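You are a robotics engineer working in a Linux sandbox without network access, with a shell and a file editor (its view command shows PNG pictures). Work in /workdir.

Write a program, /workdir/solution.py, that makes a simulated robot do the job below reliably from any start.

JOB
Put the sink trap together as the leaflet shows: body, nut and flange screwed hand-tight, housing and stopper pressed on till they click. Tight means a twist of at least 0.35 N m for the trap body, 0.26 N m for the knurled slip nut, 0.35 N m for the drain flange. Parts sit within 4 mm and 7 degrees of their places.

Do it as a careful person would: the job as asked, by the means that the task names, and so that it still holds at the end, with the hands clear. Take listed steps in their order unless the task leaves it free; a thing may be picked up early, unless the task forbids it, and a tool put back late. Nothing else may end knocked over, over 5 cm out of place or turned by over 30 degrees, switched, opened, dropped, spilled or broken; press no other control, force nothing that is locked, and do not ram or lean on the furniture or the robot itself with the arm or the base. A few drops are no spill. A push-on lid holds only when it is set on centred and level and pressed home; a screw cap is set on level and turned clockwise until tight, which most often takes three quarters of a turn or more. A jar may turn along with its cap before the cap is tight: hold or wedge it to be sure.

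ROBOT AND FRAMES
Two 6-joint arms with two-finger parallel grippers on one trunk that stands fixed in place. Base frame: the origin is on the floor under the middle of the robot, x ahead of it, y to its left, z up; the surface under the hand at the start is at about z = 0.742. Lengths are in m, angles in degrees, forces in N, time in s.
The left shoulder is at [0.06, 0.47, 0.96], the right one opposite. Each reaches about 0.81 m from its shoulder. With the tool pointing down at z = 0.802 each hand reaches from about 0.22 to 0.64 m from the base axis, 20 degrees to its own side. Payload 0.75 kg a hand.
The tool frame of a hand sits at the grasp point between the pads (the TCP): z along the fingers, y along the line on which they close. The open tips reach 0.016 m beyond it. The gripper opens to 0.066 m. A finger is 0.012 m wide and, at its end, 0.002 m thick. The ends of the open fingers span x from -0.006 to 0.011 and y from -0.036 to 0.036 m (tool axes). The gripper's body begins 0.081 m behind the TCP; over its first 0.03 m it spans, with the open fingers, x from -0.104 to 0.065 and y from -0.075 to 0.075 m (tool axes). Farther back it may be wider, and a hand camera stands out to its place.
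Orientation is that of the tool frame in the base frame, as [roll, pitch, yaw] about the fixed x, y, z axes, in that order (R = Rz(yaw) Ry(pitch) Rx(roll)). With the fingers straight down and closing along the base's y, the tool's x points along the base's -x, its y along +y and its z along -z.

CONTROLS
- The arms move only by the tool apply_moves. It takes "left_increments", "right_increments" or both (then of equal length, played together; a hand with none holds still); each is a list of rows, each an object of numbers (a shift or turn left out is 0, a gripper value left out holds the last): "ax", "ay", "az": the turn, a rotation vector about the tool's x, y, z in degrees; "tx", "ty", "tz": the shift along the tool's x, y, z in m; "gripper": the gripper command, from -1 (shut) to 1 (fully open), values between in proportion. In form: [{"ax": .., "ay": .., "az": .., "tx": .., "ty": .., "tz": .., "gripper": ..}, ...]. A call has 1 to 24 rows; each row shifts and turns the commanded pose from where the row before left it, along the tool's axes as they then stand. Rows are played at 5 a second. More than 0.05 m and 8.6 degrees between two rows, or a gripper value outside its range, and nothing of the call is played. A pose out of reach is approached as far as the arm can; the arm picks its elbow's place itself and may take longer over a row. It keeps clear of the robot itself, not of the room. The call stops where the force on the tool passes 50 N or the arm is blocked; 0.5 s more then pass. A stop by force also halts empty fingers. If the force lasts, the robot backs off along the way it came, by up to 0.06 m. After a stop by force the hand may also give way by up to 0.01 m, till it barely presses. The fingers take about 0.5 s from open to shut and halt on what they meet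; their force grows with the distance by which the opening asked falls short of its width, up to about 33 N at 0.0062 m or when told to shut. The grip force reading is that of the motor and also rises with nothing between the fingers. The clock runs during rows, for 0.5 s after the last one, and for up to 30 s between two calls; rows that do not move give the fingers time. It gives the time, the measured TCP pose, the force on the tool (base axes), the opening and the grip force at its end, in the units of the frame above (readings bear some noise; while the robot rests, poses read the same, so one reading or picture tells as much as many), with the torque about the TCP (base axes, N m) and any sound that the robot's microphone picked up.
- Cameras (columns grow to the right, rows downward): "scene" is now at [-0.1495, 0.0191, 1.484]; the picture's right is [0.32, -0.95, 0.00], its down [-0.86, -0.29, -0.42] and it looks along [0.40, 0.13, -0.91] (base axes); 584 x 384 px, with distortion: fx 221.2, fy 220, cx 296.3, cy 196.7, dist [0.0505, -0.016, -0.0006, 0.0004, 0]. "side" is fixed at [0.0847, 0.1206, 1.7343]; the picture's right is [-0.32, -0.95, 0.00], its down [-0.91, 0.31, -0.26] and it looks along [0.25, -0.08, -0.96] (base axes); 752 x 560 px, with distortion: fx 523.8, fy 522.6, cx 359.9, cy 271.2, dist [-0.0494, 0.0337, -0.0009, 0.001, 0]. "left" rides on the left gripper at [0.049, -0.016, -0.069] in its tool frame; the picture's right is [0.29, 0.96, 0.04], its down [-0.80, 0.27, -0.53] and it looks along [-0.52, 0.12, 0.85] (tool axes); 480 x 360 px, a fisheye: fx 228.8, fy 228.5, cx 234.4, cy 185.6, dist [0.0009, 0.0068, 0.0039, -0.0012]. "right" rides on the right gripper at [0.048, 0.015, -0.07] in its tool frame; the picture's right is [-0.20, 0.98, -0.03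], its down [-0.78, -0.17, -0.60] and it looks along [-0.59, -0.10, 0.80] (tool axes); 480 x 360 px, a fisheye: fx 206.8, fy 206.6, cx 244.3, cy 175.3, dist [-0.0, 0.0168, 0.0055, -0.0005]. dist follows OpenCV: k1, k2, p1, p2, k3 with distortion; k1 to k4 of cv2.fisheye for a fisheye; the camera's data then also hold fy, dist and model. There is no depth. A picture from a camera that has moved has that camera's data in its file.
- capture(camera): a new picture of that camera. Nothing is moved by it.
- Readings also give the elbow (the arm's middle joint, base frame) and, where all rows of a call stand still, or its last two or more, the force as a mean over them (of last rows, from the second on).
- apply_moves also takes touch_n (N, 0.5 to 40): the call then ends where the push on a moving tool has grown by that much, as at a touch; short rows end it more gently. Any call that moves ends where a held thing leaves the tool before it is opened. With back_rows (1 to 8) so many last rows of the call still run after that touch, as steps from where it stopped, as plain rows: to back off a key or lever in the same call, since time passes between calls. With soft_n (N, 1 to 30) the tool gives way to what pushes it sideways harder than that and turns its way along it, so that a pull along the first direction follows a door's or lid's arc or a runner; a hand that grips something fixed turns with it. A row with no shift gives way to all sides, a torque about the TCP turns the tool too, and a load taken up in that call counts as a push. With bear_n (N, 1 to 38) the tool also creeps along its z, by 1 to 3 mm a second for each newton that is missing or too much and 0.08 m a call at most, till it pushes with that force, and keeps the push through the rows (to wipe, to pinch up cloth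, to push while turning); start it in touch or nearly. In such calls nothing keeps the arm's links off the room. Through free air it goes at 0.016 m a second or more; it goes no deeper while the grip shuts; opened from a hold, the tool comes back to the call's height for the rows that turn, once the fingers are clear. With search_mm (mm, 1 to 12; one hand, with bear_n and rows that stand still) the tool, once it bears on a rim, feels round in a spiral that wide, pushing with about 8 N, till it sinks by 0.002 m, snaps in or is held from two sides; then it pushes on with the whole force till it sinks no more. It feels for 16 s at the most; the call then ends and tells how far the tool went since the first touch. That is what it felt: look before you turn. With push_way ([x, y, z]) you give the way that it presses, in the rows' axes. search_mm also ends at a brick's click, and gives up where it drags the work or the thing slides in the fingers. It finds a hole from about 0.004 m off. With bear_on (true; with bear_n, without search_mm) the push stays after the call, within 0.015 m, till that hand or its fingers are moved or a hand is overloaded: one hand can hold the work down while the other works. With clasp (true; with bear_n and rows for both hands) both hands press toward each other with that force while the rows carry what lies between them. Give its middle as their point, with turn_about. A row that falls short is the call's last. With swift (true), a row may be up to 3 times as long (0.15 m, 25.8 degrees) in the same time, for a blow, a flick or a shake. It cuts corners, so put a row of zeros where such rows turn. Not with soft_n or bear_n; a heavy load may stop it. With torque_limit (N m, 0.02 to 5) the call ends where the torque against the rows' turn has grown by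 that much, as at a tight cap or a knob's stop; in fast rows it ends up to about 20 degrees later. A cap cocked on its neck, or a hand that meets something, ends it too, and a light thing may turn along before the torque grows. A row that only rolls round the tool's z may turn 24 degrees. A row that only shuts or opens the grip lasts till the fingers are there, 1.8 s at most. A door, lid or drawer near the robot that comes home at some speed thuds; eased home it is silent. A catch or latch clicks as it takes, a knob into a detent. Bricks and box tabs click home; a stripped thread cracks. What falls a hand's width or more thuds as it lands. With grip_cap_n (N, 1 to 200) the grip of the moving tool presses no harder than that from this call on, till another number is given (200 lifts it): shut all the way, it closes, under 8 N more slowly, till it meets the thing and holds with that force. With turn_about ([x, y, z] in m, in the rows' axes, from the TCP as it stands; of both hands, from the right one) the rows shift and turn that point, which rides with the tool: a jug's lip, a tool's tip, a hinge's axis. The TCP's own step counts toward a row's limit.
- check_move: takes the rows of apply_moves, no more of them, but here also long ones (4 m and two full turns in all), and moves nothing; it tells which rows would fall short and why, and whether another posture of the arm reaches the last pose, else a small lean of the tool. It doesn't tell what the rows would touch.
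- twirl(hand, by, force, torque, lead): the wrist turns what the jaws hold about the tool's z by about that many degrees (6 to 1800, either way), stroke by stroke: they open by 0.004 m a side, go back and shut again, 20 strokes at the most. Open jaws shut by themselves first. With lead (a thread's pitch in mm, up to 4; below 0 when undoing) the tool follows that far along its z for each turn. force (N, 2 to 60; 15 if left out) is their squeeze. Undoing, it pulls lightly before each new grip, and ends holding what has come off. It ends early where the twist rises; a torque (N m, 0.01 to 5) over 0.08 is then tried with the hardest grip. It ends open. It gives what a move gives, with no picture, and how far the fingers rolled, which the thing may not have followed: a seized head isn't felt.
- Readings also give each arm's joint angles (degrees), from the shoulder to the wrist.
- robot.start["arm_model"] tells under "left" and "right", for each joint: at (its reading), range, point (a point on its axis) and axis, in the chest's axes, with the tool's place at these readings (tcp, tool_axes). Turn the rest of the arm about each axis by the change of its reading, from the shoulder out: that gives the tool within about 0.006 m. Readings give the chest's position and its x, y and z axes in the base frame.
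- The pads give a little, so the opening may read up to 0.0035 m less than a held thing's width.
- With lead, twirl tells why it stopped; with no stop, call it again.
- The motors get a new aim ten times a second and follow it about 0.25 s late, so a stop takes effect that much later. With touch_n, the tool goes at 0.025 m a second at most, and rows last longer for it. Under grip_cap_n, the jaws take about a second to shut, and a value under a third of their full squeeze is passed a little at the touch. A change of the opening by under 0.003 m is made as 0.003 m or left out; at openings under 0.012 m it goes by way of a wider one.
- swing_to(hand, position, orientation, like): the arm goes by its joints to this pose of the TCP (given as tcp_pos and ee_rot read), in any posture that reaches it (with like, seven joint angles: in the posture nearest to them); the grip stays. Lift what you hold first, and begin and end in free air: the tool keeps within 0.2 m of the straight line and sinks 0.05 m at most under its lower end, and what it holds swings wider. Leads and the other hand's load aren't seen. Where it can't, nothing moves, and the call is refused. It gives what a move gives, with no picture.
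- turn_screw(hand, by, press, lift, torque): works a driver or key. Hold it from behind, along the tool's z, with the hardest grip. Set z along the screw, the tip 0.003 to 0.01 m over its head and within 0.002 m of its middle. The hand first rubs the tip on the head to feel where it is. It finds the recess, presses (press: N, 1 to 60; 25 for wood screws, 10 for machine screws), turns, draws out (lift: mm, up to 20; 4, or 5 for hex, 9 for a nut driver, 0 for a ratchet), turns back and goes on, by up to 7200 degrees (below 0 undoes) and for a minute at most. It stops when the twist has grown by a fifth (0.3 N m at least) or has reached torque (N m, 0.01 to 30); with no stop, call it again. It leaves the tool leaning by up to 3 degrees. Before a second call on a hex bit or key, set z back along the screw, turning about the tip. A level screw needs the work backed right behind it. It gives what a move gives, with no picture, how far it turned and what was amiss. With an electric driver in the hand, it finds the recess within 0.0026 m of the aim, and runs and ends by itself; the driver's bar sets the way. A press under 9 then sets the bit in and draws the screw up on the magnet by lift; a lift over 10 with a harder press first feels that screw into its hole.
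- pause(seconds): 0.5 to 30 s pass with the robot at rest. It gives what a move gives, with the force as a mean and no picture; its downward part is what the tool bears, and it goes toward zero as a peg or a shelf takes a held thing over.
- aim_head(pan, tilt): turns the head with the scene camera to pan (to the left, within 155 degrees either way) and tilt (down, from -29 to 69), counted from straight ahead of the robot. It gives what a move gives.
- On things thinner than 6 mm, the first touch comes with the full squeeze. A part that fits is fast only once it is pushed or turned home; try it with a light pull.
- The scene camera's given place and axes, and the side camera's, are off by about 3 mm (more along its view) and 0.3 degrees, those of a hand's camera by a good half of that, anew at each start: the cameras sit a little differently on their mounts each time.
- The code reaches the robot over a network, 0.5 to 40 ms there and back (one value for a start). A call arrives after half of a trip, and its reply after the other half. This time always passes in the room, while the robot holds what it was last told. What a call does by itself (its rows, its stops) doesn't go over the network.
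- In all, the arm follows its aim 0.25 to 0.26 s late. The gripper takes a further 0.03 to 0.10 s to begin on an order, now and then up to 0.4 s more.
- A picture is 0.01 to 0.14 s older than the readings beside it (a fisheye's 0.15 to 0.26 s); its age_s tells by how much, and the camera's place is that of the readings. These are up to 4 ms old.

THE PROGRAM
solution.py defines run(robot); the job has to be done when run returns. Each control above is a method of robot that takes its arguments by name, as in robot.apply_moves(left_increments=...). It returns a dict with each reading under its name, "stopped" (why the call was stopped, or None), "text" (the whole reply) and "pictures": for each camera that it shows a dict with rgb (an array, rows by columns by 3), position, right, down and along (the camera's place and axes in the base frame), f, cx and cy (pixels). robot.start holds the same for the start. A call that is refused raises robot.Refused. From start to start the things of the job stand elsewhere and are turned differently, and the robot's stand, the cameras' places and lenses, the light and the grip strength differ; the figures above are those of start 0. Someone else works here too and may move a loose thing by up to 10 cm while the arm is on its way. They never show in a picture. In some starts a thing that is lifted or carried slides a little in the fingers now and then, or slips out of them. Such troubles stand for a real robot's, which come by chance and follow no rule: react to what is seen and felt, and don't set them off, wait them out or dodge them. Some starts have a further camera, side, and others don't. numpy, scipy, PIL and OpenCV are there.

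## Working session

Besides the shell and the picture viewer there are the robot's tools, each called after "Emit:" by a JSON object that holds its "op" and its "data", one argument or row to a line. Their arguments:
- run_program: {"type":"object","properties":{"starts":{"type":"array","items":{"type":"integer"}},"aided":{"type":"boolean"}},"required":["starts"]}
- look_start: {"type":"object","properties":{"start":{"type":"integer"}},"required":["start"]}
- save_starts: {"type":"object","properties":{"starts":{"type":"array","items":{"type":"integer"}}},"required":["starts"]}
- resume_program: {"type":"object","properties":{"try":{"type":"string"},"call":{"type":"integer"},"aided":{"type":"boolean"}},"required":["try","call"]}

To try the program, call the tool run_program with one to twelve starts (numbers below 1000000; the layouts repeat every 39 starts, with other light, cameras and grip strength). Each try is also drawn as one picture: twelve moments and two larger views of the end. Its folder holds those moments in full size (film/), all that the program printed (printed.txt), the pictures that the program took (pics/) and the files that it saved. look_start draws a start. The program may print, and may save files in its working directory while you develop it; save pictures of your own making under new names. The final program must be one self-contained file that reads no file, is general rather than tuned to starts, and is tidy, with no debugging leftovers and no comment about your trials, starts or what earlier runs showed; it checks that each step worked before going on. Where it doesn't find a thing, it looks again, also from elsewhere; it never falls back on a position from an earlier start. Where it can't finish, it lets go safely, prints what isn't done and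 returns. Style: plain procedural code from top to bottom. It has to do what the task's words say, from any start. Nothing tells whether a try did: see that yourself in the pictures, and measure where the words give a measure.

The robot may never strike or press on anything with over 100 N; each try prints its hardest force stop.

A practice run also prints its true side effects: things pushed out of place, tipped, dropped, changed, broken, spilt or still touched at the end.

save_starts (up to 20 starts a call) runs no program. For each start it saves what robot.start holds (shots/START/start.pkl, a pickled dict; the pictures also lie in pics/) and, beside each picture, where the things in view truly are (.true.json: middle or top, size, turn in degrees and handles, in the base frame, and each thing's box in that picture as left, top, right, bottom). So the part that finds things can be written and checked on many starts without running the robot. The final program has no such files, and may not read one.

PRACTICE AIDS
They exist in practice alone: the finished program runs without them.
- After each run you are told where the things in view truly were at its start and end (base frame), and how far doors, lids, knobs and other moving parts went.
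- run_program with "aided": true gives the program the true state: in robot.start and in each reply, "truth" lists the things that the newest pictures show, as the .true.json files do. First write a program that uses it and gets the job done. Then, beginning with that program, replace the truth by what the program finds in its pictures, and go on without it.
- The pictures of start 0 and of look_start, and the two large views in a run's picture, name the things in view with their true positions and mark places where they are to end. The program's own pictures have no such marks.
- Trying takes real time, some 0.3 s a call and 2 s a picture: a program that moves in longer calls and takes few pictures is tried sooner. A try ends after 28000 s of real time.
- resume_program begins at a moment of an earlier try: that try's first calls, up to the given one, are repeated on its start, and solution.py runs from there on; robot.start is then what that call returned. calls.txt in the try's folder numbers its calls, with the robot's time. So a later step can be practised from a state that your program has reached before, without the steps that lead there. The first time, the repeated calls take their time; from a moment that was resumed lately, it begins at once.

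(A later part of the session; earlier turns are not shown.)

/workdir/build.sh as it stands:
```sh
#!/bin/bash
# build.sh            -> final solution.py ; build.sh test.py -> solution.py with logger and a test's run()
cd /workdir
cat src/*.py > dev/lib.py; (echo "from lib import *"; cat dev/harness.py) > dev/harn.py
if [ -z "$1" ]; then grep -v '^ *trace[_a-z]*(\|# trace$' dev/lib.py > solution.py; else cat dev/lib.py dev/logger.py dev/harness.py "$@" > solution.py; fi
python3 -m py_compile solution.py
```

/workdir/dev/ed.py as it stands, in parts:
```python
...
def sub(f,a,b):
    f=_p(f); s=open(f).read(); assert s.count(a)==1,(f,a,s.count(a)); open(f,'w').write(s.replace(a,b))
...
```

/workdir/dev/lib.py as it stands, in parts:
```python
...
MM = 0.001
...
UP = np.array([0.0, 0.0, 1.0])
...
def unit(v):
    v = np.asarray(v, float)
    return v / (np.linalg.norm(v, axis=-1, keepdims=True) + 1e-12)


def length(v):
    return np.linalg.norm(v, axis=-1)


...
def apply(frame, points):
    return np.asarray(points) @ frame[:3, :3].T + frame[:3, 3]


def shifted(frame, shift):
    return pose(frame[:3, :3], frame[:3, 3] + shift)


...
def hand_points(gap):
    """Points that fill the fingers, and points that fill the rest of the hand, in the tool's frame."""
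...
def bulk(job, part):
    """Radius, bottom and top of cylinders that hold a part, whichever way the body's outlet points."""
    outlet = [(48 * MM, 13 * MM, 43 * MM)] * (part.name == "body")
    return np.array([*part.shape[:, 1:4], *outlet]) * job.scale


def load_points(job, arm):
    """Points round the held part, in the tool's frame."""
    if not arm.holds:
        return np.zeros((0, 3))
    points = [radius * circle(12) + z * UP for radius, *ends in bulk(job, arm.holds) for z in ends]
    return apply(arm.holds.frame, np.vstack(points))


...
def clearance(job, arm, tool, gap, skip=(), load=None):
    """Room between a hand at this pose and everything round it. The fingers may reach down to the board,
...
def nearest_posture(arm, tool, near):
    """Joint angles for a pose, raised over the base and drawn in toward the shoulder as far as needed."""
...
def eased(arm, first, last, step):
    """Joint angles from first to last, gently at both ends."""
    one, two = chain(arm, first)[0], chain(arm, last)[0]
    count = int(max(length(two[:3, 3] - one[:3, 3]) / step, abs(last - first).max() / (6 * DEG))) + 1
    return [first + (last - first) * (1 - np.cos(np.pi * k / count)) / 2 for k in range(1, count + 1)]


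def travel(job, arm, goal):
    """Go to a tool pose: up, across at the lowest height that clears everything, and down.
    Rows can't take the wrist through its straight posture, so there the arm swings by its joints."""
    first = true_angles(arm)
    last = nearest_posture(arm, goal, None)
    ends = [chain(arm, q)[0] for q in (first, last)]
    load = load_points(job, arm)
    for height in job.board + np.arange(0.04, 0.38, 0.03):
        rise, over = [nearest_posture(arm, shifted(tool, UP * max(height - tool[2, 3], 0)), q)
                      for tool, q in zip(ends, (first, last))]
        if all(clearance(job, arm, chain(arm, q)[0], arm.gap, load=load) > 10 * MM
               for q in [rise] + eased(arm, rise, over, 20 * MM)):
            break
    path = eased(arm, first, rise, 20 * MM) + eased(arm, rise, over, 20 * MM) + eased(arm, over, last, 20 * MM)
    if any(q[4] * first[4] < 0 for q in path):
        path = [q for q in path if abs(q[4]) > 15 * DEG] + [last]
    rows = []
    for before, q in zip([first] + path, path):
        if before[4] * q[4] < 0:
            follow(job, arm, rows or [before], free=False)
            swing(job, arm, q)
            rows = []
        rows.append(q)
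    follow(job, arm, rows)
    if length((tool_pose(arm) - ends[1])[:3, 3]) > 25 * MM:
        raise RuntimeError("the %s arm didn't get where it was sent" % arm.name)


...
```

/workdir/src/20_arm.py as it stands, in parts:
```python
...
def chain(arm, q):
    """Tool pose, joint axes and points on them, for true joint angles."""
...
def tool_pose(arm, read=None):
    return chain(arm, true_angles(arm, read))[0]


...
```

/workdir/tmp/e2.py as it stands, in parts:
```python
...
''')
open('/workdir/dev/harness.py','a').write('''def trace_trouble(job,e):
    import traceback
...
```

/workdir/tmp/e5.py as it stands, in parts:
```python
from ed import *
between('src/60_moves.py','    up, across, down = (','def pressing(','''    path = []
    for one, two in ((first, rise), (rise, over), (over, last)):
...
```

```bash
cd /workdir && cat src/80_build.py
```

```text
# ---------------------------------------------------------------- putting the trap together

# The leaflet's steps: the part that each one goes on, and the height of its underside above the cup's,
# in mm at the nominal size, when it is just set on and when it is home.
STEPS = dict(
    cup=Record(on=None, rest=0.0, home=0.0),
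    strainer=Record(on="cup", rest=7.7, home=7.7), gasket=Record(on="cup", rest=39.7, home=39.7),
    body=Record(on="cup", rest=49.2, home=42.6, twist=0.35), pipe=Record(on="body", rest=67.2, home=67.2),
    washer=Record(on="pipe", rest=98.8, home=98.8), nut=Record(on="pipe", rest=96.8, home=90.9, twist=0.26),
    housing=Record(on="pipe", rest=128.8, home=127.8), seal=Record(on="housing", rest=160.8, home=160.8),
    flange=Record(on="housing", rest=159.6, home=153.6, twist=0.35),
    stopper=Record(on="flange", rest=161.9, home=160.9))
STROKE = 155 * DEG
PITCH = 2.0
# A thread takes about three turns; more or less, depending on where it catches.
SHORTEST_THREAD = 740 * DEG
LONGEST_THREAD = 1100 * DEG
# Slipping pads can roll a part out to one side; the fingers then close by this much and more.
ROLLED_OFF = 2.2 * MM


def top_of_trap(job):
    return max((top_of(job, part) for part in trap_parts(job)), key=lambda top: top[2])


def put_at(job, part, height):
    part.frame = pose(np.eye(3), on_axis(job, height))


def clear_trap(job, arm):
    rise(job, arm, max(top_of_trap(job)[2] - apply(tool_pose(arm), TIP)[2], 0) + 24 * MM)


def free_side(arm, yaw):
    """The way from the fingers to the middle of the ring that they hold."""
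    return np.sign(arm.holds.frame[1, 3]) * leaning(yaw, 0)[:, 1]


def entry_pose(job, arm, yaw, nudge):
    """Tool pose that has the held part just over the rim that it goes on. A ring dips its free side over
    the rim, since the finger inside it can go no deeper."""
    part = arm.holds
    rim = top_of(job, job.parts[STEPS[part.name].on]) + nudge
    if part.name not in RINGS:
        return carry_pose(arm, pose(np.eye(3), rim + 3 * MM * UP), yaw)
    free = free_side(arm, yaw)
    ring = pose(turn_onto(UP, UP + 0.14 * free), rim + 1 * MM * free)
    tool = carry_pose(arm, ring, yaw)
    lowest = min(apply(tool, TIP)[2] - 4.5 * MM * abs(tool[2, 0]), apply(ring, -part.shape[0, 0] * free)[2])
    return shifted(tool, (rim[2] - lowest + 10 * MM) * UP)


def has_caught(job, arm, entry):
    """Lift the held part out and aside. If the trap doesn't show then, it hangs on the part, and is stood back."""
    start = tool_pose(arm)
    for aside in (0, 0, 30 * MM):
        straight(job, arm, shifted(entry, 20 * MM * UP + aside * np.cross(entry[:3, 1], UP)))
    score = try_shifts(job, [snap(job, arm)], parts_near(job, job.parts[STEPS[arm.holds.name].on]),
                       job.parts.values(), lattice([5 * MM] * 3, 1 * MM)).max()
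    trace(job, arm, "trap shows", score)
    if score < FOUND:
        line_up(job, arm, shifted(start, 6 * MM * UP), 4 * MM)
        feed(job, arm, shifted(start, -4 * MM * UP))
    return score < FOUND


def lower_part(job, arm, entry):
    """Lower the held part from its entry pose until it rests; tells whether it has gone in."""
    part, step = arm.holds, STEPS[arm.holds.name]
    depth = top_of(job, job.parts[step.on])[2] - on_axis(job, step.rest)[2] + 3 * MM
    left = feed(job, arm, shifted(entry, -(depth + 2 * MM) * UP)) - 2 * MM
    trace(job, arm, "rests", left / MM)
    return left < (2.2 if part.name == "body" else 5.5) * MM or has_caught(job, arm, entry)


def hook_ring(job, arm, entry, yaw):
    """Hook a ring's free side over the rim and draw it against the neck, so that its held side clears the rim."""
    if feed(job, arm, shifted(entry, -8 * MM * UP), 1.5) > 3 * MM:
        return False
    q = true_angles(arm)
    sweep = jacobian(arm, q, entry[:3, 3])[:3, 0] @ free_side(arm, yaw)
    pull = -(4 * MM + miss_of(arm, entry) @ free_side(arm, yaw)) / sweep
    slack, arm.side[0] = (np.sign(pull) - arm.side[0]) * friction(arm, q)[0], np.sign(pull)
    drive(job, arm, [arm.aim + (pull + slack) * share * np.eye(6)[0] for share in (0.5, 1)], rest=1)
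    trace(job, arm, "hooked", miss_of(arm, entry) / MM, free_side(arm, yaw))
    return True


def set_on(job, arm, yaw):
    """Bring the held part to the trap and lower it until it rests; try again a little aside if it lands on the rim."""
    part, job.heard = arm.holds, ""
    base = job.parts[STEPS[part.name].on]
    for x, y in ((0, 0), (0, 0), (1, 0), (-1, 0), (0, 1), (0, -1)):
        shots = two_views(job, arm, [base])
        check_load(job, arm, shots)
        nudge = about(2, yaw) @ [x, y, 0] * 1.5 * MM + check_trap(job, shots, base, error=7 * MM)
        entry = entry_pose(job, arm, yaw, nudge)
        travel(job, arm, shifted(entry, run_up(arm, entry)))
        for _ in range(3):
            line_up(job, arm, entry)
            check_load(job, arm, [snap(job, arm)])
            entry = entry_pose(job, arm, yaw, nudge)
            if length(miss_of(arm, entry)[:2]) < 1.4 * MM:
                break
        if hook_ring(job, arm, entry, yaw) if part.name in RINGS else lower_part(job, arm, entry):
            away = shifted(tool_pose(arm), 2 * MM * UP + 1.5 * MM * free_side(arm, yaw))
            let_go(job, arm)
            if part.name in RINGS:
                straight(job, arm, away)
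            put_at(job, part, STEPS[part.name].rest)
            part.heading, part.turned = yaw, 0.0
            job.built.append(part.name)
            return clear_trap(job, arm)
        straight(job, arm, shifted(entry, 22 * MM * UP))
    raise RuntimeError("the %s doesn't go on the %s" % (part.name, base.name))


def upright_pose(arm, point, angle, off=0.0):
    """The hand straight above a point, with its wrist rolled to an angle and the fingertips at the point."""
    rotation = leaning(outward(arm, point) - angle - arm.errors[5], 0)
    return pose(rotation, point - rotation @ [off, 0, TIP[2]])


def look_down(job, part, high=0.2 * MM, error=0.2 * MM):
    """Hover over the trap and look at it from both sides of the hand's axis."""
    arm = job.worker
    set_fingers(job, arm, OPEN)
    above = upright_pose(arm, top_of_trap(job) + 2 * MM * UP, np.pi - STROKE)
    travel(job, arm, shifted(above, run_up(arm, above)))
    shots = [snap(job, arm)]
    roll(job, arm, -np.pi, 23 * DEG)
    shots.append(snap(job, arm))
    move_parts(trap_parts(job), pose(np.eye(3), check_trap(job, shots, part, high, error)))
    return shots


def see_seated(job, part):
    """See that a part that only stands in the trap has sunk to its seat."""
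    look_down(job, part, 1.5 * MM, 6 * MM)
    trace(job, job.worker, "seated", height_of(job, part.frame[:3, 3]) - STEPS[part.name].home, (job.parts["cup"].frame[2, 3] - job.board) / MM)
    if abs(height_of(job, part.frame[:3, 3]) - STEPS[part.name].home) > 3.5:
        raise RuntimeError("the %s isn't in its seat" % part.name)
    put_at(job, part, STEPS[part.name].home)


def roll_across(job, direction):
    """Roll the hovering hand forward, no more than needed, until its fingers stand on both sides of a heading."""
    angle = (outward(job.worker, top_of_trap(job)) - direction + STROKE) % np.pi
    roll(job, job.worker, angle, 23 * DEG)
    return angle - STROKE


def reach_down(job, height, gap, off=0.0, angle=-STROKE, force=4.0):
    """Lower the fingertips along the trap to a height or until they press; returns the height that they are at."""
    arm = job.worker
    set_fingers(job, arm, gap)
    line_up(job, arm, upright_pose(arm, top_of_trap(job) + 2 * MM * UP, angle, off), 1.3 * MM)
    feed(job, arm, upright_pose(arm, on_axis(job, height), angle, off), force)
    trace(job, arm, "reached", height)
    return height_of(job, apply(tool_pose(arm), TIP))


def bear(job, arm, force):
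    """Press straight down from where the hand is, with no push to the side."""
    q = true_angles(arm)
    arm.side = np.eye(6)[1] * (force > 0)
    aim = q + lead(arm, q) + pressing(arm, q, force)
    drive(job, arm, [(arm.aim + aim) / 2, aim], rest=2)
    trace(job, arm, "bear", force)


def centre_ring(job, ring, angle):
    """Close the fingers round the shoulder under a ring, which shoves the ring off the neck's rim to the middle."""
    arm, step = job.worker, STEPS[ring.name]
    reach_down(job, step.home - 2, OPEN, TIP[0], angle)
    set_fingers(job, arm, grip_width(job, job.parts[step.on]) - 2 * MM)
    set_fingers(job, arm, OPEN)
    clear_trap(job, arm)


def free_washer(job, angle):
    """Spread the fingertips inside the pipe, which shoves the high side of a cocked washer out over the rim."""
    arm, pipe = job.worker, job.parts["pipe"]
    reach_down(job, height_of(job, top_of(job, pipe)) - 5, 0, TIP[0], angle)
    set_fingers(job, arm, 2 * pipe.shape[0, 0] * job.scale - 6 * MM)
    trace(job, arm, "ring spread")
    set_fingers(job, arm, 0)
    clear_trap(job, arm)


def push_ring(job, ring, top, angle, stretch=5):
    """Push a ring down with both fingertips, which its neck guides, and harder over the last stretch, where it may
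    fit tightly. Returns how far above its seat it is then felt, in mm."""
    arm, neck = job.worker, job.parts[STEPS[ring.name].on]
    gap = (2 * neck.shape[-1, 1] + 0.6 * (ring.shape[0, 1] - ring.shape[0, 0])) * job.scale
    felt = reach_down(job, top - 4, gap, TIP[0], angle, 12) - top
    for force in (12, 17, 22):
        if 0.8 < felt < stretch:
            bear(job, arm, force)
            felt = height_of(job, apply(tool_pose(arm), TIP)) - top
    trace(job, arm, "ring felt", felt)
    bear(job, arm, 0)
    set_fingers(job, arm, gap + 14 * MM)
    clear_trap(job, arm)
    return felt


def seat_ring(job, ring):
    """Work a ring down until it is felt and seen in its seat, which also tells how high the trap stands.
    A cocked ring gives way best at its high side, which is most often where the fingers held it."""
    step, felt = STEPS[ring.name], np.inf
    top = step.home + SHAPES[ring.name][0][3]
    for count, aside in enumerate(np.array([0, 0, 60, 120, 30, 90, 150, 0, 60, 120]) * DEG):
        shots = look_down(job, job.parts[step.on])
        lift, *slope = see_gasket(job, shots, top) if ring.name == "gasket" else see_ring(job, shots, ring)
        trace(job, job.worker, "ring seen", lift, length(slope), np.arctan2(*slope[::-1]) / DEG)
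        if felt + lift < -2.3:
            break
        if max(felt, lift - 1) < 1.8 + 0.2 * count:
            if ring.name != "gasket":
                move_parts(trap_parts(job), pose(np.eye(3), 0.6 * felt * MM * UP))
            return
        cocked = length(slope) > max(2, 5.5 - lift)
        angle = roll_across(job, np.arctan2(slope[0], -slope[1]) if cocked else ring.heading - aside)
        if cocked and ring.name == "washer" and lift > 25 and count % 3 < 2:
            free_washer(job, angle)
        elif cocked and ring.name != "washer" and count % 3 == (ring.name == "gasket"):
            centre_ring(job, ring, angle)
        else:
            felt = push_ring(job, ring, top, angle, 5 if ring.name == "seal" else 7 + count / 2)
    raise RuntimeError("the %s isn't felt in its seat" % ring.name)


def press_home(job, part):
    """Press on the housing's shoulder or the stopper's cap, harder and harder, until it clicks."""
    arm, step = job.worker, STEPS[part.name]
    look_down(job, part)
    if part.name == "housing":
        face, gap = step.rest + SHAPES["housing"][1][3], 2 * part.shape[-1, 1] * job.scale + 4 * MM
    else:
        face, gap = step.rest + SHAPES["stopper"][1][3], 14 * MM
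    if abs(reach_down(job, face - 5, gap, TIP[0]) - face) > 3.5:
        raise RuntimeError("the %s isn't felt on the trap" % part.name)
    if part.name == "housing":
        set_fingers(job, arm, 0)
    for force in range(4, 44, 3):
        bear(job, arm, force)
        if arm.force[2] > 41 or "snap" in job.heard and force > 8:
            break
    bear(job, arm, 0)
    set_fingers(job, arm, gap + 6 * MM)
    clear_trap(job, arm)
    if "snap" not in job.heard:
        raise RuntimeError("the %s didn't click" % part.name)
    put_at(job, part, step.home)


def hold_pose(job, arm, part, back):
    """The hand round the cup or the housing from the side; at the housing it tips up to keep under the other one."""
    height, lean = dict(cup=(17, 90), housing=(21, 100))[part.name]
    point = apply(part.frame, height * MM * job.scale * UP)
    rotation = leaning(outward(arm, point), lean * DEG)
    return pose(rotation, point - rotation @ [4 * MM, 0, 10 * MM] - back * heading(outward(arm, point)))


def come_beside(job, arm, part, lift=0.0):
    set_fingers(job, arm, OPEN)
    travel(job, arm, shifted(hold_pose(job, arm, part, 130 * MM), (lift + 25 * MM) * UP))


def hold(job, arm, part):
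    """Take hold of a part of the trap from the side, so that it can't turn along."""
    shots = []
    for back in (80 * MM, 45 * MM):
        straight(job, arm, hold_pose(job, arm, part, back), free=True)
        shots.insert(0, snap(job, arm))
    higher = check_trap(job, shots, part, error=8 * MM)
    goal = shifted(hold_pose(job, arm, part, 0), higher)
    if feed(job, arm, goal, 4, heading(outward(arm, top_of_trap(job)))) > 3 * MM:
        raise RuntimeError("the fingers didn't get round the %s" % part.name)
    shut_on(job, arm, part)
    bear(job, arm, 0)


def withdraw(job, arm):
    """Open a level hand and draw it back from the trap."""
    tool = tool_pose(arm)
    way = 140 * MM - length((on_axis(job, 0) - tool[:3, 3])[:2])
    if tool[2, 2] > -0.3 and way > 20 * MM:
        set_fingers(job, arm, OPEN)
        straight(job, arm, shifted(tool_pose(arm), -way * unit(tool[:3, 2] * [1, 1, 0])))


def grip_from_above(job, part, level, off=0.0, angle=-STROKE):
    height = height_of(job, part.frame[:3, 3]) + level
    if reach_down(job, height, grip_opening(job, part, level), off, angle) > height + 4:
        raise RuntimeError("the fingers didn't get round the %s" % part.name)
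    shut_on(job, job.worker, part, level)


def turn_by(job, part, angle, pace):
    """Turn the gripped part clockwise; returns the twist that is then felt."""
    arm = job.worker
    roll(job, arm, angle, pace)
    part.turned += angle
    put_at(job, part, max(height_of(job, part.frame[:3, 3]) - PITCH * angle / (2 * np.pi), STEPS[part.name].home))
    trace(job, arm, "turn", part.turned / DEG, arm.read[5] / DEG, (arm.aim - arm.read)[5] / DEG, other_arm(job, arm).moment[2], tool_pose(arm)[:2, 3] / MM)
    return arm.moment[2]


def run_down(job, part, force, until=np.inf):
    """Turn quickly, pressing lightly, to the end of the stroke or until the twist rises or the hand wanders."""
    arm, start = job.worker, tool_pose(job.worker)
    bear(job, arm, force)
    while arm.read[5] < STROKE - 5 * DEG and part.turned < until:
        twist = turn_by(job, part, min(45 * DEG, STROKE - arm.read[5]), 16 * DEG)
        if twist > 0.25 or length((tool_pose(arm) - start)[:2, 3]) > 9 * MM:
            part.turned = max(part.turned, LONGEST_THREAD)
            break
    bear(job, arm, 0)


def tighten(job, part):
    """Turn in small steps, to the end of the stroke or until the twist stays well over the one asked for
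    or the pads slip. Returns the highest twist that was felt."""
    arm, twists, wanted = job.worker, np.zeros(2), STEPS[part.name].twist + 0.16
    least_gap = arm.gap - ROLLED_OFF
    while arm.read[5] < STROKE and twists[-2:].min() < wanted and (twists > 0.25).sum() < 14 and arm.gap > least_gap:
        step = 6 if twists[-1] < 0.2 else 2 if twists[-1] < wanted else 0.5
        twists = np.r_[twists, turn_by(job, part, step * DEG, 7 * DEG)]
    bear(job, arm, 0)
    return np.convolve(twists, [0.5, 0.5]).max()


def grip_anew(job, part):
    """Take a part by its middle again while the other hand holds the trap."""
    arm = job.worker
    set_fingers(job, arm, OPEN)
    refit(job, [snap(job, arm)], parts_near(job, part), wide=18 * MM, high=8 * MM)
    tool = tool_pose(arm)
    straight(job, arm, shifted(tool, (part.frame[:3, 3] - apply(tool, TIP)) * [1, 1, 0]))
    set_fingers(job, arm, 0)
    trace(job, arm, "gripped anew", (part.frame[:3, 3] - apply(tool, TIP)) / MM, (part.frame[:3, 3] - apply(tool_pose(arm), TIP)) / MM)


def tighten_in_air(job, part, level, angle):
    """Lift the trap by the part, high enough for the other hand to hold the cup, tighten the part,
    and stand the trap back on the board."""
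    arm, helper, cup = job.worker, other_arm(job, job.worker), job.parts["cup"]
    for lift in np.arange(65, 150, 10) * MM:
        if all(clearance(job, helper, shifted(hold_pose(job, helper, cup, back), lift * UP), OPEN, job.built) > 12 * MM
               for back in np.arange(0, 140, 10) * MM):
            break
    come_beside(job, helper, cup, lift)
    grip_from_above(job, part, level, 2.5 * MM, angle)
    built, start, least_gap = trap_parts(job), tool_pose(arm), arm.gap - ROLLED_OFF
    frames = [each.frame for each in built]
    try:
        rise(job, arm, lift)
        move_parts(built, tool_pose(arm) @ inverse(start))
        hold(job, helper, cup)
        twist = tighten(job, part)
        if arm.gap <= least_gap:
            grip_anew(job, part)
        return twist
    finally:
        for each, frame in zip(built, frames):
            each.frame = frame
        withdraw(job, helper)
        if grips(job, arm, part, level):
            down = upright_pose(arm, apply(start, TIP * UP), arm.read[5])
            line_up(job, arm, shifted(down, 4 * MM * UP), 4 * MM)
            feed(job, arm, shifted(down, -8 * MM * UP), 3)


def above_home(job, part):
    """How far a part still has to go down its thread, in mm. The shiny nut's height shows poorly, so it is felt."""
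    home = STEPS[part.name].home
    if part.name == "nut" and height_of(job, part.frame[:3, 3]) > home + 2:
        put_at(job, part, home + push_ring(job, part, home + SHAPES["nut"][0][3], -STROKE))
    return height_of(job, part.frame[:3, 3]) - home


def screw(job, part):
    """Turn a part clockwise, stroke by stroke, until it is tight. The housing turns freely on the pipe,
    so the other hand holds it all along against the flange."""
    arm, helper, twists = job.worker, other_arm(job, job.worker), [0.0]
    if part.name == "flange":
        park(job, arm)
        come_beside(job, helper, job.parts["housing"])
        hold(job, helper, job.parts["housing"])
    shots = look_down(job, part, 1.5 * MM)
    for margin in (0.1, 0.1, 0.1, 0.1, 0.1, 0.08, 0.06, 0.04):
        if part.name == "flange":
            grip_from_above(job, part, GRIP_AT["flange"])
            run_down(job, part, 3, SHORTEST_THREAD)
            if part.turned >= SHORTEST_THREAD:
                twists.append(tighten(job, part))
        elif part.turned < LONGEST_THREAD or above_home(job, part) > 3.2:
            grip_from_above(job, part, GRIP_AT[part.name])
            run_down(job, part, 8 if part.turned < LONGEST_THREAD else 15)
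        elif part.name == "body":
            twists.append(tighten_in_air(job, part, 22, roll_across(job, outlet_heading(job, shots))))
        else:
            twists.append(tighten_in_air(job, part, GRIP_AT["nut"], -STROKE))
        set_fingers(job, arm, arm.gap + 16 * MM)
        centre_trap(job, tool_pose(arm)[:3, 3])
        clear_trap(job, arm)
        shots = look_down(job, part, 1.5 * MM)
        tight = max(twists) > STEPS[part.name].twist + margin
        if tight:
            break
    withdraw(job, helper)
    park(job, helper)
    if not tight or above_home(job, part) > 3:
        raise RuntimeError("the %s isn't screwed home" % part.name)


FINISH = dict(strainer=see_seated, gasket=seat_ring, body=screw, pipe=see_seated, washer=seat_ring, nut=screw,
              housing=press_home, seal=seat_ring, flange=screw, stopper=press_home)


def add_part(job, part):
    if part.name not in job.built:
        stand_up(job, part)
        if part.name == "cup":
            move_cup(job)
        else:
            grasp = best_grasp(job, part, part.frame, pose(np.eye(3), top_of(job, job.parts[STEPS[part.name].on])))
            take(job, part, grasp)
            set_on(job, grasp.arm, grasp.then)
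    if part.name in FINISH:
        park(job, other_arm(job, job.worker))
        FINISH[part.name](job, part)
```

```bash
cd /workdir && cat > tmp/e.py <<'EOF'
import sys
sys.path.insert(0,'/workdir/dev')
from ed import *
sub('60_moves','''def travel(job, arm, goal):
''','''def side_step(job, arm, tool):
    """A pose beside this one from which the fingers and their load can go straight up past the body's outlet."""
    if "body" not in job.built:
        return tool
    body = job.parts["body"]
    radius, _, top = bulk(job, body)[-1]
    points = apply(tool, np.vstack([hand_points(arm.gap)[0], load_points(job, arm)])) - body.frame[:3, 3]
    under = points[points[:, 2] < top] * [1, 1, 0]
    if len(under) == 0 or length(under.mean(0)) < 25 * MM:
        return tool
    return shifted(tool, unit(under.mean(0)) * max(radius + 15 * MM - length(under).min(), 0))


def travel(job, arm, goal):
''')
sub('60_moves','''    ends = [chain(arm, q)[0] for q in (first, last)]
    load = load_points(job, arm)
    for height in job.board + np.arange(0.04, 0.38, 0.03):
        rise, over = [nearest_posture(arm, shifted(tool, UP * max(height - tool[2, 3], 0)), q)
                      for tool, q in zip(ends, (first, last))]
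        if all(clearance(job, arm, chain(arm, q)[0], arm.gap, load=load) > 10 * MM
               for q in [rise] + eased(arm, rise, over, 20 * MM)):
            break
    path = eased(arm, first, rise, 20 * MM) + eased(arm, rise, over, 20 * MM) + eased(arm, over, last, 20 * MM)
''','''    ends = [(side_step(job, arm, chain(arm, q)[0]), q) for q in (first, last)]
    out, down = [nearest_posture(arm, tool, q) for tool, q in ends]
    load = load_points(job, arm)
    for height in job.board + np.arange(0.04, 0.38, 0.03):
        up, over = [nearest_posture(arm, shifted(tool, UP * max(height - tool[2, 3], 0)), q) for tool, q in ends]
        if all(clearance(job, arm, chain(arm, q)[0], arm.gap, load=load) > 10 * MM
               for q in [up] + eased(arm, up, over)):
            break
    stops = [first, out, up, over, down, last]
    path = [q for leg in zip(stops, stops[1:]) for q in eased(arm, *leg)]
''')
sub('60_moves','''    if length((tool_pose(arm) - ends[1])[:3, 3]) > 25 * MM:''','''    if length((tool_pose(arm) - chain(arm, last)[0])[:3, 3]) > 25 * MM:''')
EOF
grep -n "eased(" src/*.py; cat src/20_arm.py | sed -n 95,208p
```

```text
src/60_moves.py:70:def eased(arm, first, last, step):
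src/60_moves.py:88:               for q in [rise] + eased(arm, rise, over, 20 * MM)):
src/60_moves.py:90:    path = eased(arm, first, rise, 20 * MM) + eased(arm, rise, over, 20 * MM) + eased(arm, over, last, 20 * MM)


def take_readings(job, reply):
    """Keep what a reply tells. The tool's position sharpens the coarser joint readings."""
    job.reply = reply  # trace
    job.heard += str(reply.get("heard") or "")
    for arm in job.arms:
        q = np.delete(reply[arm.name + "_joint angles"], 2) * DEG * arm.sign
        tool, told = chain(arm, q)[0], read_pose(reply, arm.name)
        weight = np.repeat([15.0, 1.0], 3)
        miss = np.r_[told[:3, 3] - tool[:3, 3], turn_vector(told[:3, :3] @ tool[:3, :3].T)] * weight
        slope = jacobian(arm, q, tool[:3, 3]) * weight[:, None]
        arm.read = q + np.linalg.solve(slope.T @ slope + np.eye(6), slope.T @ miss)
        arm.gap = reply[arm.name + "_finger_gap"]
        arm.force = np.array(reply.get(arm.name + "_mean force", reply[arm.name + "_wrist_force"]))
        arm.moment = np.array(reply[arm.name + "_moment"])
    return reply


def friction(arm, q):
    """How far a motor's aim gets ahead before the joint moves."""
    return (np.array([0.12, 0, 0.3, 0.1, 0.12, 0.2]) + levers(arm, q) * [0, 1.3, 0, 0, 0, 0]) * DEG + arm.play


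def lead(arm, q):
    """How far the motors' aim must lie beyond the true angles q, against sag and friction."""
    sag = levers(arm, q) * [0, 1.8, 1.8, 0, 1.0, 0] * DEG
    return arm.side * friction(arm, q) - sag + arm.bias - joint_errors(arm, q) @ arm.errors[:9]


def rows_between(arm, first, last):
    """Rows that take the commanded pose from one set of motor aims to the next. The shoulder can lift
    an outstretched arm only slowly."""
    step = inverse(chain(arm, first)[0]) @ chain(arm, last)[0]
    spin = turn_vector(step[:3, :3]) / DEG
    lift = np.interp(levers(arm, first)[1], (0.5, 0.72), (6, 1)) * DEG
    if length(step[:3, 3]) > 0.048 or length(spin) > 8.5 or first[1] - last[1] > lift:
        middle = (first + last) / 2
        return rows_between(arm, first, middle) + rows_between(arm, middle, last)
    return [dict(zip(("tx", "ty", "tz", "ax", "ay", "az"), np.r_[step[:3, 3], spin].tolist()))]


def learn_lag(arm, goal):
    """Adapt the sag and friction figures to where a free move has ended."""
    miss = np.clip(goal - true_angles(arm), -DEG, DEG) * (abs(arm.side) > 0.99)
    arm.bias += 0.4 * miss
    arm.play = np.clip(arm.play + 0.15 * miss * arm.side, -0.1 * DEG * np.array([1, 4, 3, 1, 1, 1]), 0.6 * DEG)


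def play(job, arm, rows):
    """Play rows. A stop leaves the motors' aim where the arm has got to."""
    for k in range(0, len(rows), 24):
        reply = take_readings(job, job.robot.apply_moves(**{arm.name + "_increments": rows[k:k + 24]}))
        if reply["stopped"] or "out of reach" in reply["text"]:
            arm.aim = arm.read
            raise RuntimeError("the %s arm was stopped: %s" % (arm.name, reply["stopped"] or "out of reach"))


def drive(job, arm, aims, rest=0):
    """Take the motors through a list of aims."""
    rows = [row for one, two in zip([arm.aim] + aims, aims) for row in rows_between(arm, one, two)]
    play(job, arm, rows + [{"tz": 0.0}] * rest)
    arm.aim = aims[-1]


def roll(job, arm, angle, pace):
    """Turn the hand about its own axis, by at most pace a row."""
    count = int(abs(angle) / pace) + 1
    play(job, arm, [{"az": float(angle / DEG / count)}] * count)
    arm.aim = arm.aim + angle * np.eye(6)[5]


def follow(job, arm, path, free=True):
    """Run through true joint angles, one a row."""
    aims, before = [], true_angles(arm)
    for q in path:
        arm.side = np.clip(arm.side + (q - before) / (0.08 * DEG), -1, 1)
        aims.append(q + lead(arm, q))
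        before = q
    drive(job, arm, aims, rest=1)
    if free:
        learn_lag(arm, before)


def creep(job, arm, point, ahead, aside):
    """Move a point that rides on the tool ahead, and aside as far as neither shoulder nor elbow has to turn
    back. The commanded orientation stays as it is, since small turns are carried out in jerks."""
    q = true_angles(arm)
    slope = jacobian(arm, q, point)
    if abs(aside @ unit(slope[:3, 0])) > 0.15 * MM:
        side = np.sign(aside @ slope[:3, 0])
        aside = aside + 0.8 * (side - arm.side[0]) * friction(arm, q)[0] * slope[:3, 0]
        arm.side[0] = side
    along, across = np.linalg.solve(slope, np.c_[np.r_[ahead, 0, 0, 0], np.r_[aside, 0, 0, 0]]).T
    across[[1, 2, 4]] /= max(1, *(-across * arm.side / np.maximum(along * arm.side, 1e-9))[1:3])
    aim = solve(arm, shifted(chain(arm, arm.aim)[0], slope[:3] @ (along + across)), arm.aim, margin=False)
    if aim is None:
        raise RuntimeError("the %s arm is at the end of its reach" % arm.name)
    drive(job, arm, [aim])


def swing(job, arm, q):
    """Go to joint angles by the robot's own joint move; this also makes the motors' aim known."""
    arm.side = np.clip(arm.side + (q - true_angles(arm)) / (0.08 * DEG), -1, 1)
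    aim = q + lead(arm, q)
    tool = chain(arm, aim)[0]
    take_readings(job, job.robot.swing_to(
        hand=arm.name, position=tool[:3, 3].tolist(), like=np.insert(aim * arm.sign / DEG, 2, 0).tolist(),
        orientation=Rotation.from_matrix(tool[:3, :3]).as_euler("xyz", degrees=True).tolist()))
    arm.aim = aim


def set_fingers(job, arm, gap):
    play(job, arm, [{"gripper": float(np.clip(2 * gap / OPEN - 1, -1, 1))}])
```

```bash
cd /workdir && cat src/70_look.py
```

```text
# ---------------------------------------------------------------- close looks

def outward(arm, point):
    return np.arctan2(*(point - arm.shoulder)[1::-1])


def viewpoints(job, arm, parts):
    """Two tool poses, well apart, from which the hand's camera sees much of the parts' outlines."""
    target, options = top_of(job, parts[0]), []
    tool, load = tool_pose(arm), load_points(job, arm)
    shot = Record(arm=arm, lens=arm.lens, gap=arm.gap, clear=None, reads={a.name: a.read for a in job.arms})
    for lean in (0, 15, 30, 40, 50):
        yaw = outward(arm, target)
        rotation = leaning(yaw, lean * DEG)
        lowest = (np.vstack([hand_points(arm.gap)[0], load]) @ rotation[2]).min()
        for back in (-50, -25, 0, 25, 50):
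            for aside in (-60, -30, 30, 60):
                place = target + about(2, yaw) @ [-back * MM, aside * MM, 16 * MM - lowest]
                q = solve(arm, pose(rotation, place))
                if q is None or q[4] < 20 * DEG or spare_reach(arm, q) < 22 * MM:
                    continue
                if clearance(job, arm, pose(rotation, place), arm.gap, load=load) < 10 * MM:
                    continue
                shot.reads[arm.name] = q - joint_errors(arm, q) @ arm.errors[:9]
                eye = camera_pose(shot)[:3, 3]
                seen = sum(len(in_sight(job, shot, part, job.parts.values(), 6 * MM)[0]) for part in parts)
                options.append((seen / length(eye - target), unit(eye - target), pose(rotation, place)))
    pairs = [(one, two) for k, one in enumerate(options) for two in options[:k]]
    if not pairs:
        raise RuntimeError("the %s hand can't get a view of the %s" % (arm.name, parts[0].name))
    best = max(pairs, key=lambda p: p[0][0] * p[1][0] * min(length(p[0][1] - p[1][1]), 0.6))
    return sorted((option[2] for option in best), key=lambda view: length(view[:3, 3] - tool[:3, 3]))


def two_views(job, arm, parts):
    shots = []
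    for view in viewpoints(job, arm, parts):
        travel(job, arm, view)
        shots.append(snap(job, arm))
    return shots


def refit(job, shots, parts, wide=0.0, tilt=0.01 * DEG, high=0.2 * MM):
    """Bring parts that hang together into line with the pictures; wide and high: how far off they may be."""
    others = list(job.parts.values())
    if wide:
        rough_fit(job, shots, parts, others, wide, high)
    return fit_parts(job, shots, parts, others, doubt=1.2 * MM + 10 * MM * tilt, tilt=tilt, lift=high)


def see_load(job, arm, shots):
    """See how the held part sits in the fingers, in which it may have slid; returns the fit's score."""
    part, before = arm.holds, arm.holds.frame
    firm, frame = refit(job, shots, [part], tilt=(3 if part.name in RINGS else 0.7) * DEG, high=1.5 * MM), part.frame
    part.frame = before
    slid = refit(job, shots, [part], wide=7 * MM, tilt=7 * DEG, high=7 * MM)
    if slid < max(firm + 0.05, FOUND):
        part.frame = frame
    return max(firm, slid)


def check_load(job, arm, shots):
    """Glare can hide most of a shiny part from one side, so less is asked of one picture than of two."""
    if see_load(job, arm, shots) < FOUND * len(shots) / 2 or not grips(job, arm, arm.holds):
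        raise RuntimeError("the %s doesn't show in the fingers" % arm.holds.name)


def on_axis(job, height):
    """A point on the trap's axis, at a height in mm of the nominal size."""
    return job.parts["cup"].frame[:3, 3] + height * MM * job.scale * UP


def height_of(job, point):
    return (point[2] - job.parts["cup"].frame[2, 3]) / MM / job.scale


def trap_parts(job):
    return [job.parts[name] for name in job.built]


def parts_near(job, part):
    """A part of the trap and the firm parts that are about as high, the topmost first."""
    parts = [each for each in trap_parts(job) if each is part or each.name not in RINGS + ("strainer",)]
    parts.sort(key=lambda each: -top_of(job, each)[2])
    return [each for each in parts if abs(top_of(job, each) - top_of(job, part))[2] < 50 * MM]


def centre_trap(job, point):
    for part in trap_parts(job):
        part.frame = pose(np.eye(3), [point[0], point[1], part.frame[2, 3]])


def check_trap(job, shots, part, high=0.2 * MM, error=0.2 * MM):
    """Find the trap's axis where it passes through a part, whose height on the trap may be off by high.
    Returns how much higher, within an error, the whole trap shows to this hand than it was reckoned."""
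    parts = parts_near(job, part)
    frames = [each.frame for each in parts]
    for wide in (0, 36 * MM):
        for each, frame in zip(parts, frames):
            each.frame = frame
        rough_fit(job, shots, parts, job.parts.values(), wide, 0)
        together = refit(job, shots, parts, wide=9 * MM, high=error)
        if together > SURE:
            break
    higher = (parts[0].frame - frames[0])[2, 3] * UP
    centre_trap(job, parts[0].frame[:3, 3])
    score = refit(job, shots, [part], high=high)
    centre_trap(job, part.frame[:3, 3])
    move_parts(parts, pose(np.eye(3), -higher))
    if (together if part.name == "cup" else score) < FOUND:
        raise RuntimeError("the %s doesn't show where it was" % part.name)
    return higher


def outlet_heading(job, shots):
    """Which way the trap body's outlet points."""
    body, angles = job.parts["body"], np.arange(72) * 5 * DEG
    outlet = Record(name="outlet", shape=np.array([(11.5, 13, 20, 48, 0, 0)]) * MM)
    frames = [body.frame @ pose(about(2, angle) @ about(1, np.pi / 2), 30 * MM * job.scale * UP) for angle in angles]
    return angles[np.argmax([try_shifts(job, shots, [copy_at(outlet, frame)], [body], np.zeros((1, 3)), 1.0, 2 * MM)
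                             for frame in frames])]


def see_gasket(job, shots, seat):
    """How far the gasket's top lies above its seat, and how that grows toward x and y, in mm. The neck hides
    the far side of a seated gasket, so its outer edge is sought there at all heights."""
    gasket, lifts, found = job.parts["gasket"], np.arange(-3, 20, 0.4), 0
    out = circle(72)
    for shot in shots:
        cup = copy_at(job.parts["cup"], job.parts["cup"].frame)
        fit_parts(job, [shot], [cup], [job.parts["strainer"]], doubt=1.2 * MM, tilt=0.01 * DEG, lift=0.01 * MM)
        eye = apply(inverse(cup.frame), camera_pose(shot)[:3, 3])
        points = job.scale * (gasket.shape[0, 1] * out + (seat - 0.4 + lifts[:, None, None]) * MM * UP)
        hidden = behind(job.scale * cup.shape[-1:] * [1, 1.08, 1, 1, 1, 1], points.reshape(-1, 3), eye)
        seen = ~hidden.reshape(-1, len(out)) & (out[:, :2] @ unit(eye[:2]) < 0.2)
        edges = along_edges(shot, apply(cup.frame, points), np.cross(UP, out))
        found = found + (edges - 0.35) * seen
    planes = lattice((10, 8, 8), 0.5) + [8, 0, 0]
    rows = np.round((planes[:, :1] + planes[:, 1:] @ out[:, :2].T - lifts[0]) / 0.4).astype(int)
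    inside = (rows.min(1) >= 0) & (rows.max(1) < len(lifts))
    return planes[inside][found[rows[inside], np.arange(len(out))].sum(1).argmax()]


def see_ring(job, shots, ring):
    """How far the washer or the seal lies above its seat, and how that grows toward x and y, in mm.
    It is sought in its seat and cocked on the rim."""
    rim, radius = top_of(job, job.parts[STEPS[ring.name].on]), ring.shape[0, 0] * job.scale
    others, shifts = [part for part in trap_parts(job) if part is not ring], lattice((6, 6, 1.5), 1.5) * MM
    trials = [copy_at(ring, pose(turn_onto(UP, UP - slope * heading(angle)), rim - 0.9 * radius * slope * UP))
              for slope in (0.1, 0.25, 0.4, 0.6) for angle in np.arange(12) * 30 * DEG] + [copy_at(ring, ring.frame)]
    scores = np.array([try_shifts(job, shots, [trial], others, shifts) for trial in trials])
    best = trials[scores.max(1).argmax()]
    best.frame = shifted(best.frame, shifts[scores.max(0).argmax()])
    score = fit_parts(job, shots, [best], others, doubt=1.5 * MM, tilt=8 * DEG)
    trace_fit(job, shots, [best], ring.frame, score)
    return np.r_[max((best.frame - ring.frame)[2, 3], 0), -radius * best.frame[:2, 2]] / MM * (score > SURE)
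```

```bash
cd /workdir && cat >> tmp/e.py <<'EOF'
sub('60_moves','def eased(arm, first, last, step):','def eased(arm, first, last):')
sub('60_moves','length(two[:3, 3] - one[:3, 3]) / step,','length(two[:3, 3] - one[:3, 3]) / (20 * MM),')
EOF
python3 tmp/e.py && ./build.sh tmp/t0.py && sed -n 68,116p src/60_moves.py; ./py.sh dev/audit.py $(ls runs | grep '^065' | sed 's/^0//; s/start//') 2>&1 | cut -c1-260 | tail -40
```

```text
def eased(arm, first, last):
    """Joint angles from first to last, gently at both ends."""
    one, two = chain(arm, first)[0], chain(arm, last)[0]
    count = int(max(length(two[:3, 3] - one[:3, 3]) / (20 * MM), abs(last - first).max() / (6 * DEG))) + 1
    return [first + (last - first) * (1 - np.cos(np.pi * k / count)) / 2 for k in range(1, count + 1)]


def side_step(job, arm, tool):
    """A pose beside this one from which the fingers and their load can go straight up past the body's outlet."""
    if "body" not in job.built:
        return tool
    body = job.parts["body"]
    radius, _, top = bulk(job, body)[-1]
    points = apply(tool, np.vstack([hand_points(arm.gap)[0], load_points(job, arm)])) - body.frame[:3, 3]
    under = points[points[:, 2] < top] * [1, 1, 0]
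    if len(under) == 0 or length(under.mean(0)) < 25 * MM:
        return tool
    return shifted(tool, unit(under.mean(0)) * max(radius + 15 * MM - length(under).min(), 0))


def travel(job, arm, goal):
    """Go to a tool pose: up, across at the lowest height that clears everything, and down.
    Rows can't take the wrist through its straight posture, so there the arm swings by its joints."""
    first = true_angles(arm)
    last = nearest_posture(arm, goal, None)
    ends = [(side_step(job, arm, chain(arm, q)[0]), q) for q in (first, last)]
    out, down = [nearest_posture(arm, tool, q) for tool, q in ends]
    load = load_points(job, arm)
    for height in job.board + np.arange(0.04, 0.38, 0.03):
        up, over = [nearest_posture(arm, shifted(tool, UP * max(height - tool[2, 3], 0)), q) for tool, q in ends]
        if all(clearance(job, arm, chain(arm, q)[0], arm.gap, load=load) > 10 * MM
               for q in [up] + eased(arm, up, over)):
            break
    stops = [first, out, up, over, down, last]
    path = [q for leg in zip(stops, stops[1:]) for q in eased(arm, *leg)]
    if any(q[4] * first[4] < 0 for q in path):
        path = [q for q in path if abs(q[4]) > 15 * DEG] + [last]
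    rows = []
    for before, q in zip([first] + path, path):
        if before[4] * q[4] < 0:
            follow(job, arm, rows or [before], free=False)
            swing(job, arm, q)
            rows = []
        rows.append(q)
    follow(job, arm, rows)
    if length((tool_pose(arm) - chain(arm, last)[0])[:3, 3]) > 25 * MM:
        raise RuntimeError("the %s arm didn't get where it was sent" % arm.name)
65_50 body 1246° 0.67/0.58 back -4 | nut 1262° 0.48/0.42 back 0 | flange 1198° 0.53/0.47 back 0 | off strainer 1.0 tilt cup 0
      g:s6 f-0 s2 w:s0 f-1 s0 s:s1 f-1 s1 
65_51 body 1255° 0.67/0.59 back -9 | nut 1265° 0.49/0.45 back 0 | flange 1244° 0.57/0.50 back -1 | off gasket 1.4 tilt cup 0
      g:s6 f1 s1 w:s0 f1 s0 n:f0 s:s2 f1 s1 
65_78 body 1263° 0.65/0.59 back -8 | nut 1266° 0.46/0.41 back 1 | flange 1246° 0.60/0.54 back 0 | off seal 2.2 tilt cup 0
      g:s6 f-0 s2 w:s2 f1 s1 s:s1 f0 s0 
65_79 body 1273° 0.55/0.49 back -9 | nut 1286° 0.43/0.42 back 0 | flange 1252° 0.63/0.55 back 0 | off strainer 1.8 tilt cup 0
      g:s8 f1 s2 w:s36 sp s32 sp s33 f-0 s0 s:s3 f0 s1 
65_80 body 1163° 0.65/0.53 back -5 | nut 1208° 0.53/0.46 back 0 | flange 1083° 0.66/0.55 back 0 | off seal 1.1 tilt cup 0
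      g:s1 f-1 s0 w:s41 sp s1 f-1 s0 s:s1 f-1 s1 
65_81 body 2254° 0.55/0.46 back -6 | nut 1252° 0.50/0.42 back 0 | flange 1161° 0.55/0.46 back 0 | off pipe 1.1 tilt cup 0
      g:s6 f-1 s0 w:s0 f-2 s2 n:f-1 s:s1 f-1 s1 
65_82 body 1289° 0.57/0.54 back -6 | nut 1279° 0.46/0.46 back 1 | flange 987° 0.53/0.49 back 0 | off housing 1.7 tilt cup 0
      g:s7 f2 s2 w:s0 f0 s0 s:s3 f0 s0 
65_83 body 1119° 0.61/0.56 back -4 | nut 1129° 0.45/0.44 back 1 | flange 1083° 0.60/0.54 back 1 | off strainer 1.4 tilt cup 0
      g:s7 f1 s4 f0 s2 w:s0 f0 s0 s:s2 f0 s0 
65_84 body 1123° 0.54/0.47 back -5 | nut 1130° 0.49/0.46 back 0 | flange 1093° 0.57/0.52 back 0 | off strainer 6.7 tilt cup 0
      g:s8 f7 s6 s6 f-0 s2 w:s2 f-1 s1 s:s0 s0 f-1 s0 
65_86 body 1312° 0.66/0.59 back 59 | nut 1315° 0.48/0.45 back 28 | off stopper 316.3 tilt strainer 105
      g:s1 f1 s1 w:s43 sp s3 f1 s4 f1 s2 n:f1 
```

```bash
cd /workdir && cat dev/tr.sh dev/tf.sh; dev/tr.sh 065_start81 300 900 | cut -c1-170 | grep -v "bear\|reached" | head -90
```

```text
#!/bin/bash
# tr.sh RUN [first last]: short trace
awk -v a=${2:-0} -v b=${3:-99999} '{if ($1+0>0) n=$1} n>=a && n<=b' /workdir/runs/$1/trace.txt | grep -v ' down \|found\| fit \| turn \| bear \|reached\| shut ' | sed 's/ | z .* F / F/' | cut -c1-150
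#!/bin/bash
# tf.sh RUN first last: full trace
awk -v a=${2:-0} -v b=${3:-99999} '{if ($1+0>0) n=$1} n>=a && n<=b' /workdir/runs/$1/trace.txt | grep -v '  true\|found' | cut -c1-${4:-150}
337 ring felt -1.31 F[-1.10  3.30 17.00] Mz 0.12 
345 ring seen 0.5 3.61 -56.31 F[ 1.10 -1.90 -1.60] Mz -0.01 
  true strainer [ 1.05  0.00  7.83] yaw -35.0 tilt 0 @ 345
  true gasket [  1.05   0.00  40.30] yaw -100.0 tilt 0 @ 345
345 ===== take body right 30.0 40.6 57.6 1.34 F[ 0.40  0.10 -2.10] Mz -0.01 
387 rests 0.1 F[-2.90 -3.70  4.80] Mz 0.02 
759 TROUBLE the body isn't screwed home ['add_part', 'screw']
  true cup [ 432.00   81.00  743.31] yaw -13.0 tilt 0 @ 760
  true strainer [ 0.00  1.05  7.83] yaw 135.0 tilt 0 @ 760
  true gasket [  0.00   0.00  40.30] yaw 60.0 tilt 0 @ 760
  true body [-0.04  0.50 43.29] yaw -111.0 tilt 0 @ 760
  true pipe [ 131.66  166.41    0.09] yaw 4.0 tilt 0 @ 760
  true washer [-62.14 159.04   8.25] yaw 101.0 tilt 0 @ 760
  true nut [152.72 -69.51   0.15] yaw 119.0 tilt 0 @ 760
  true housing [-122.18   -9.48    0.18] yaw 29.0 tilt 0 @ 760
  true seal [-54.77  73.73   7.75] yaw -94.0 tilt 0 @ 760
  true flange [-154.83 -152.72   -6.62] yaw 36.0 tilt 0 @ 760
  true stopper [  13.69 -416.03   -4.56] yaw 37.0 tilt 0 @ 760
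804 shows on trap 0.52 [  0.24   0.21  42.08] F[ 0.80 -0.25 -2.12] Mz 0.04 
```

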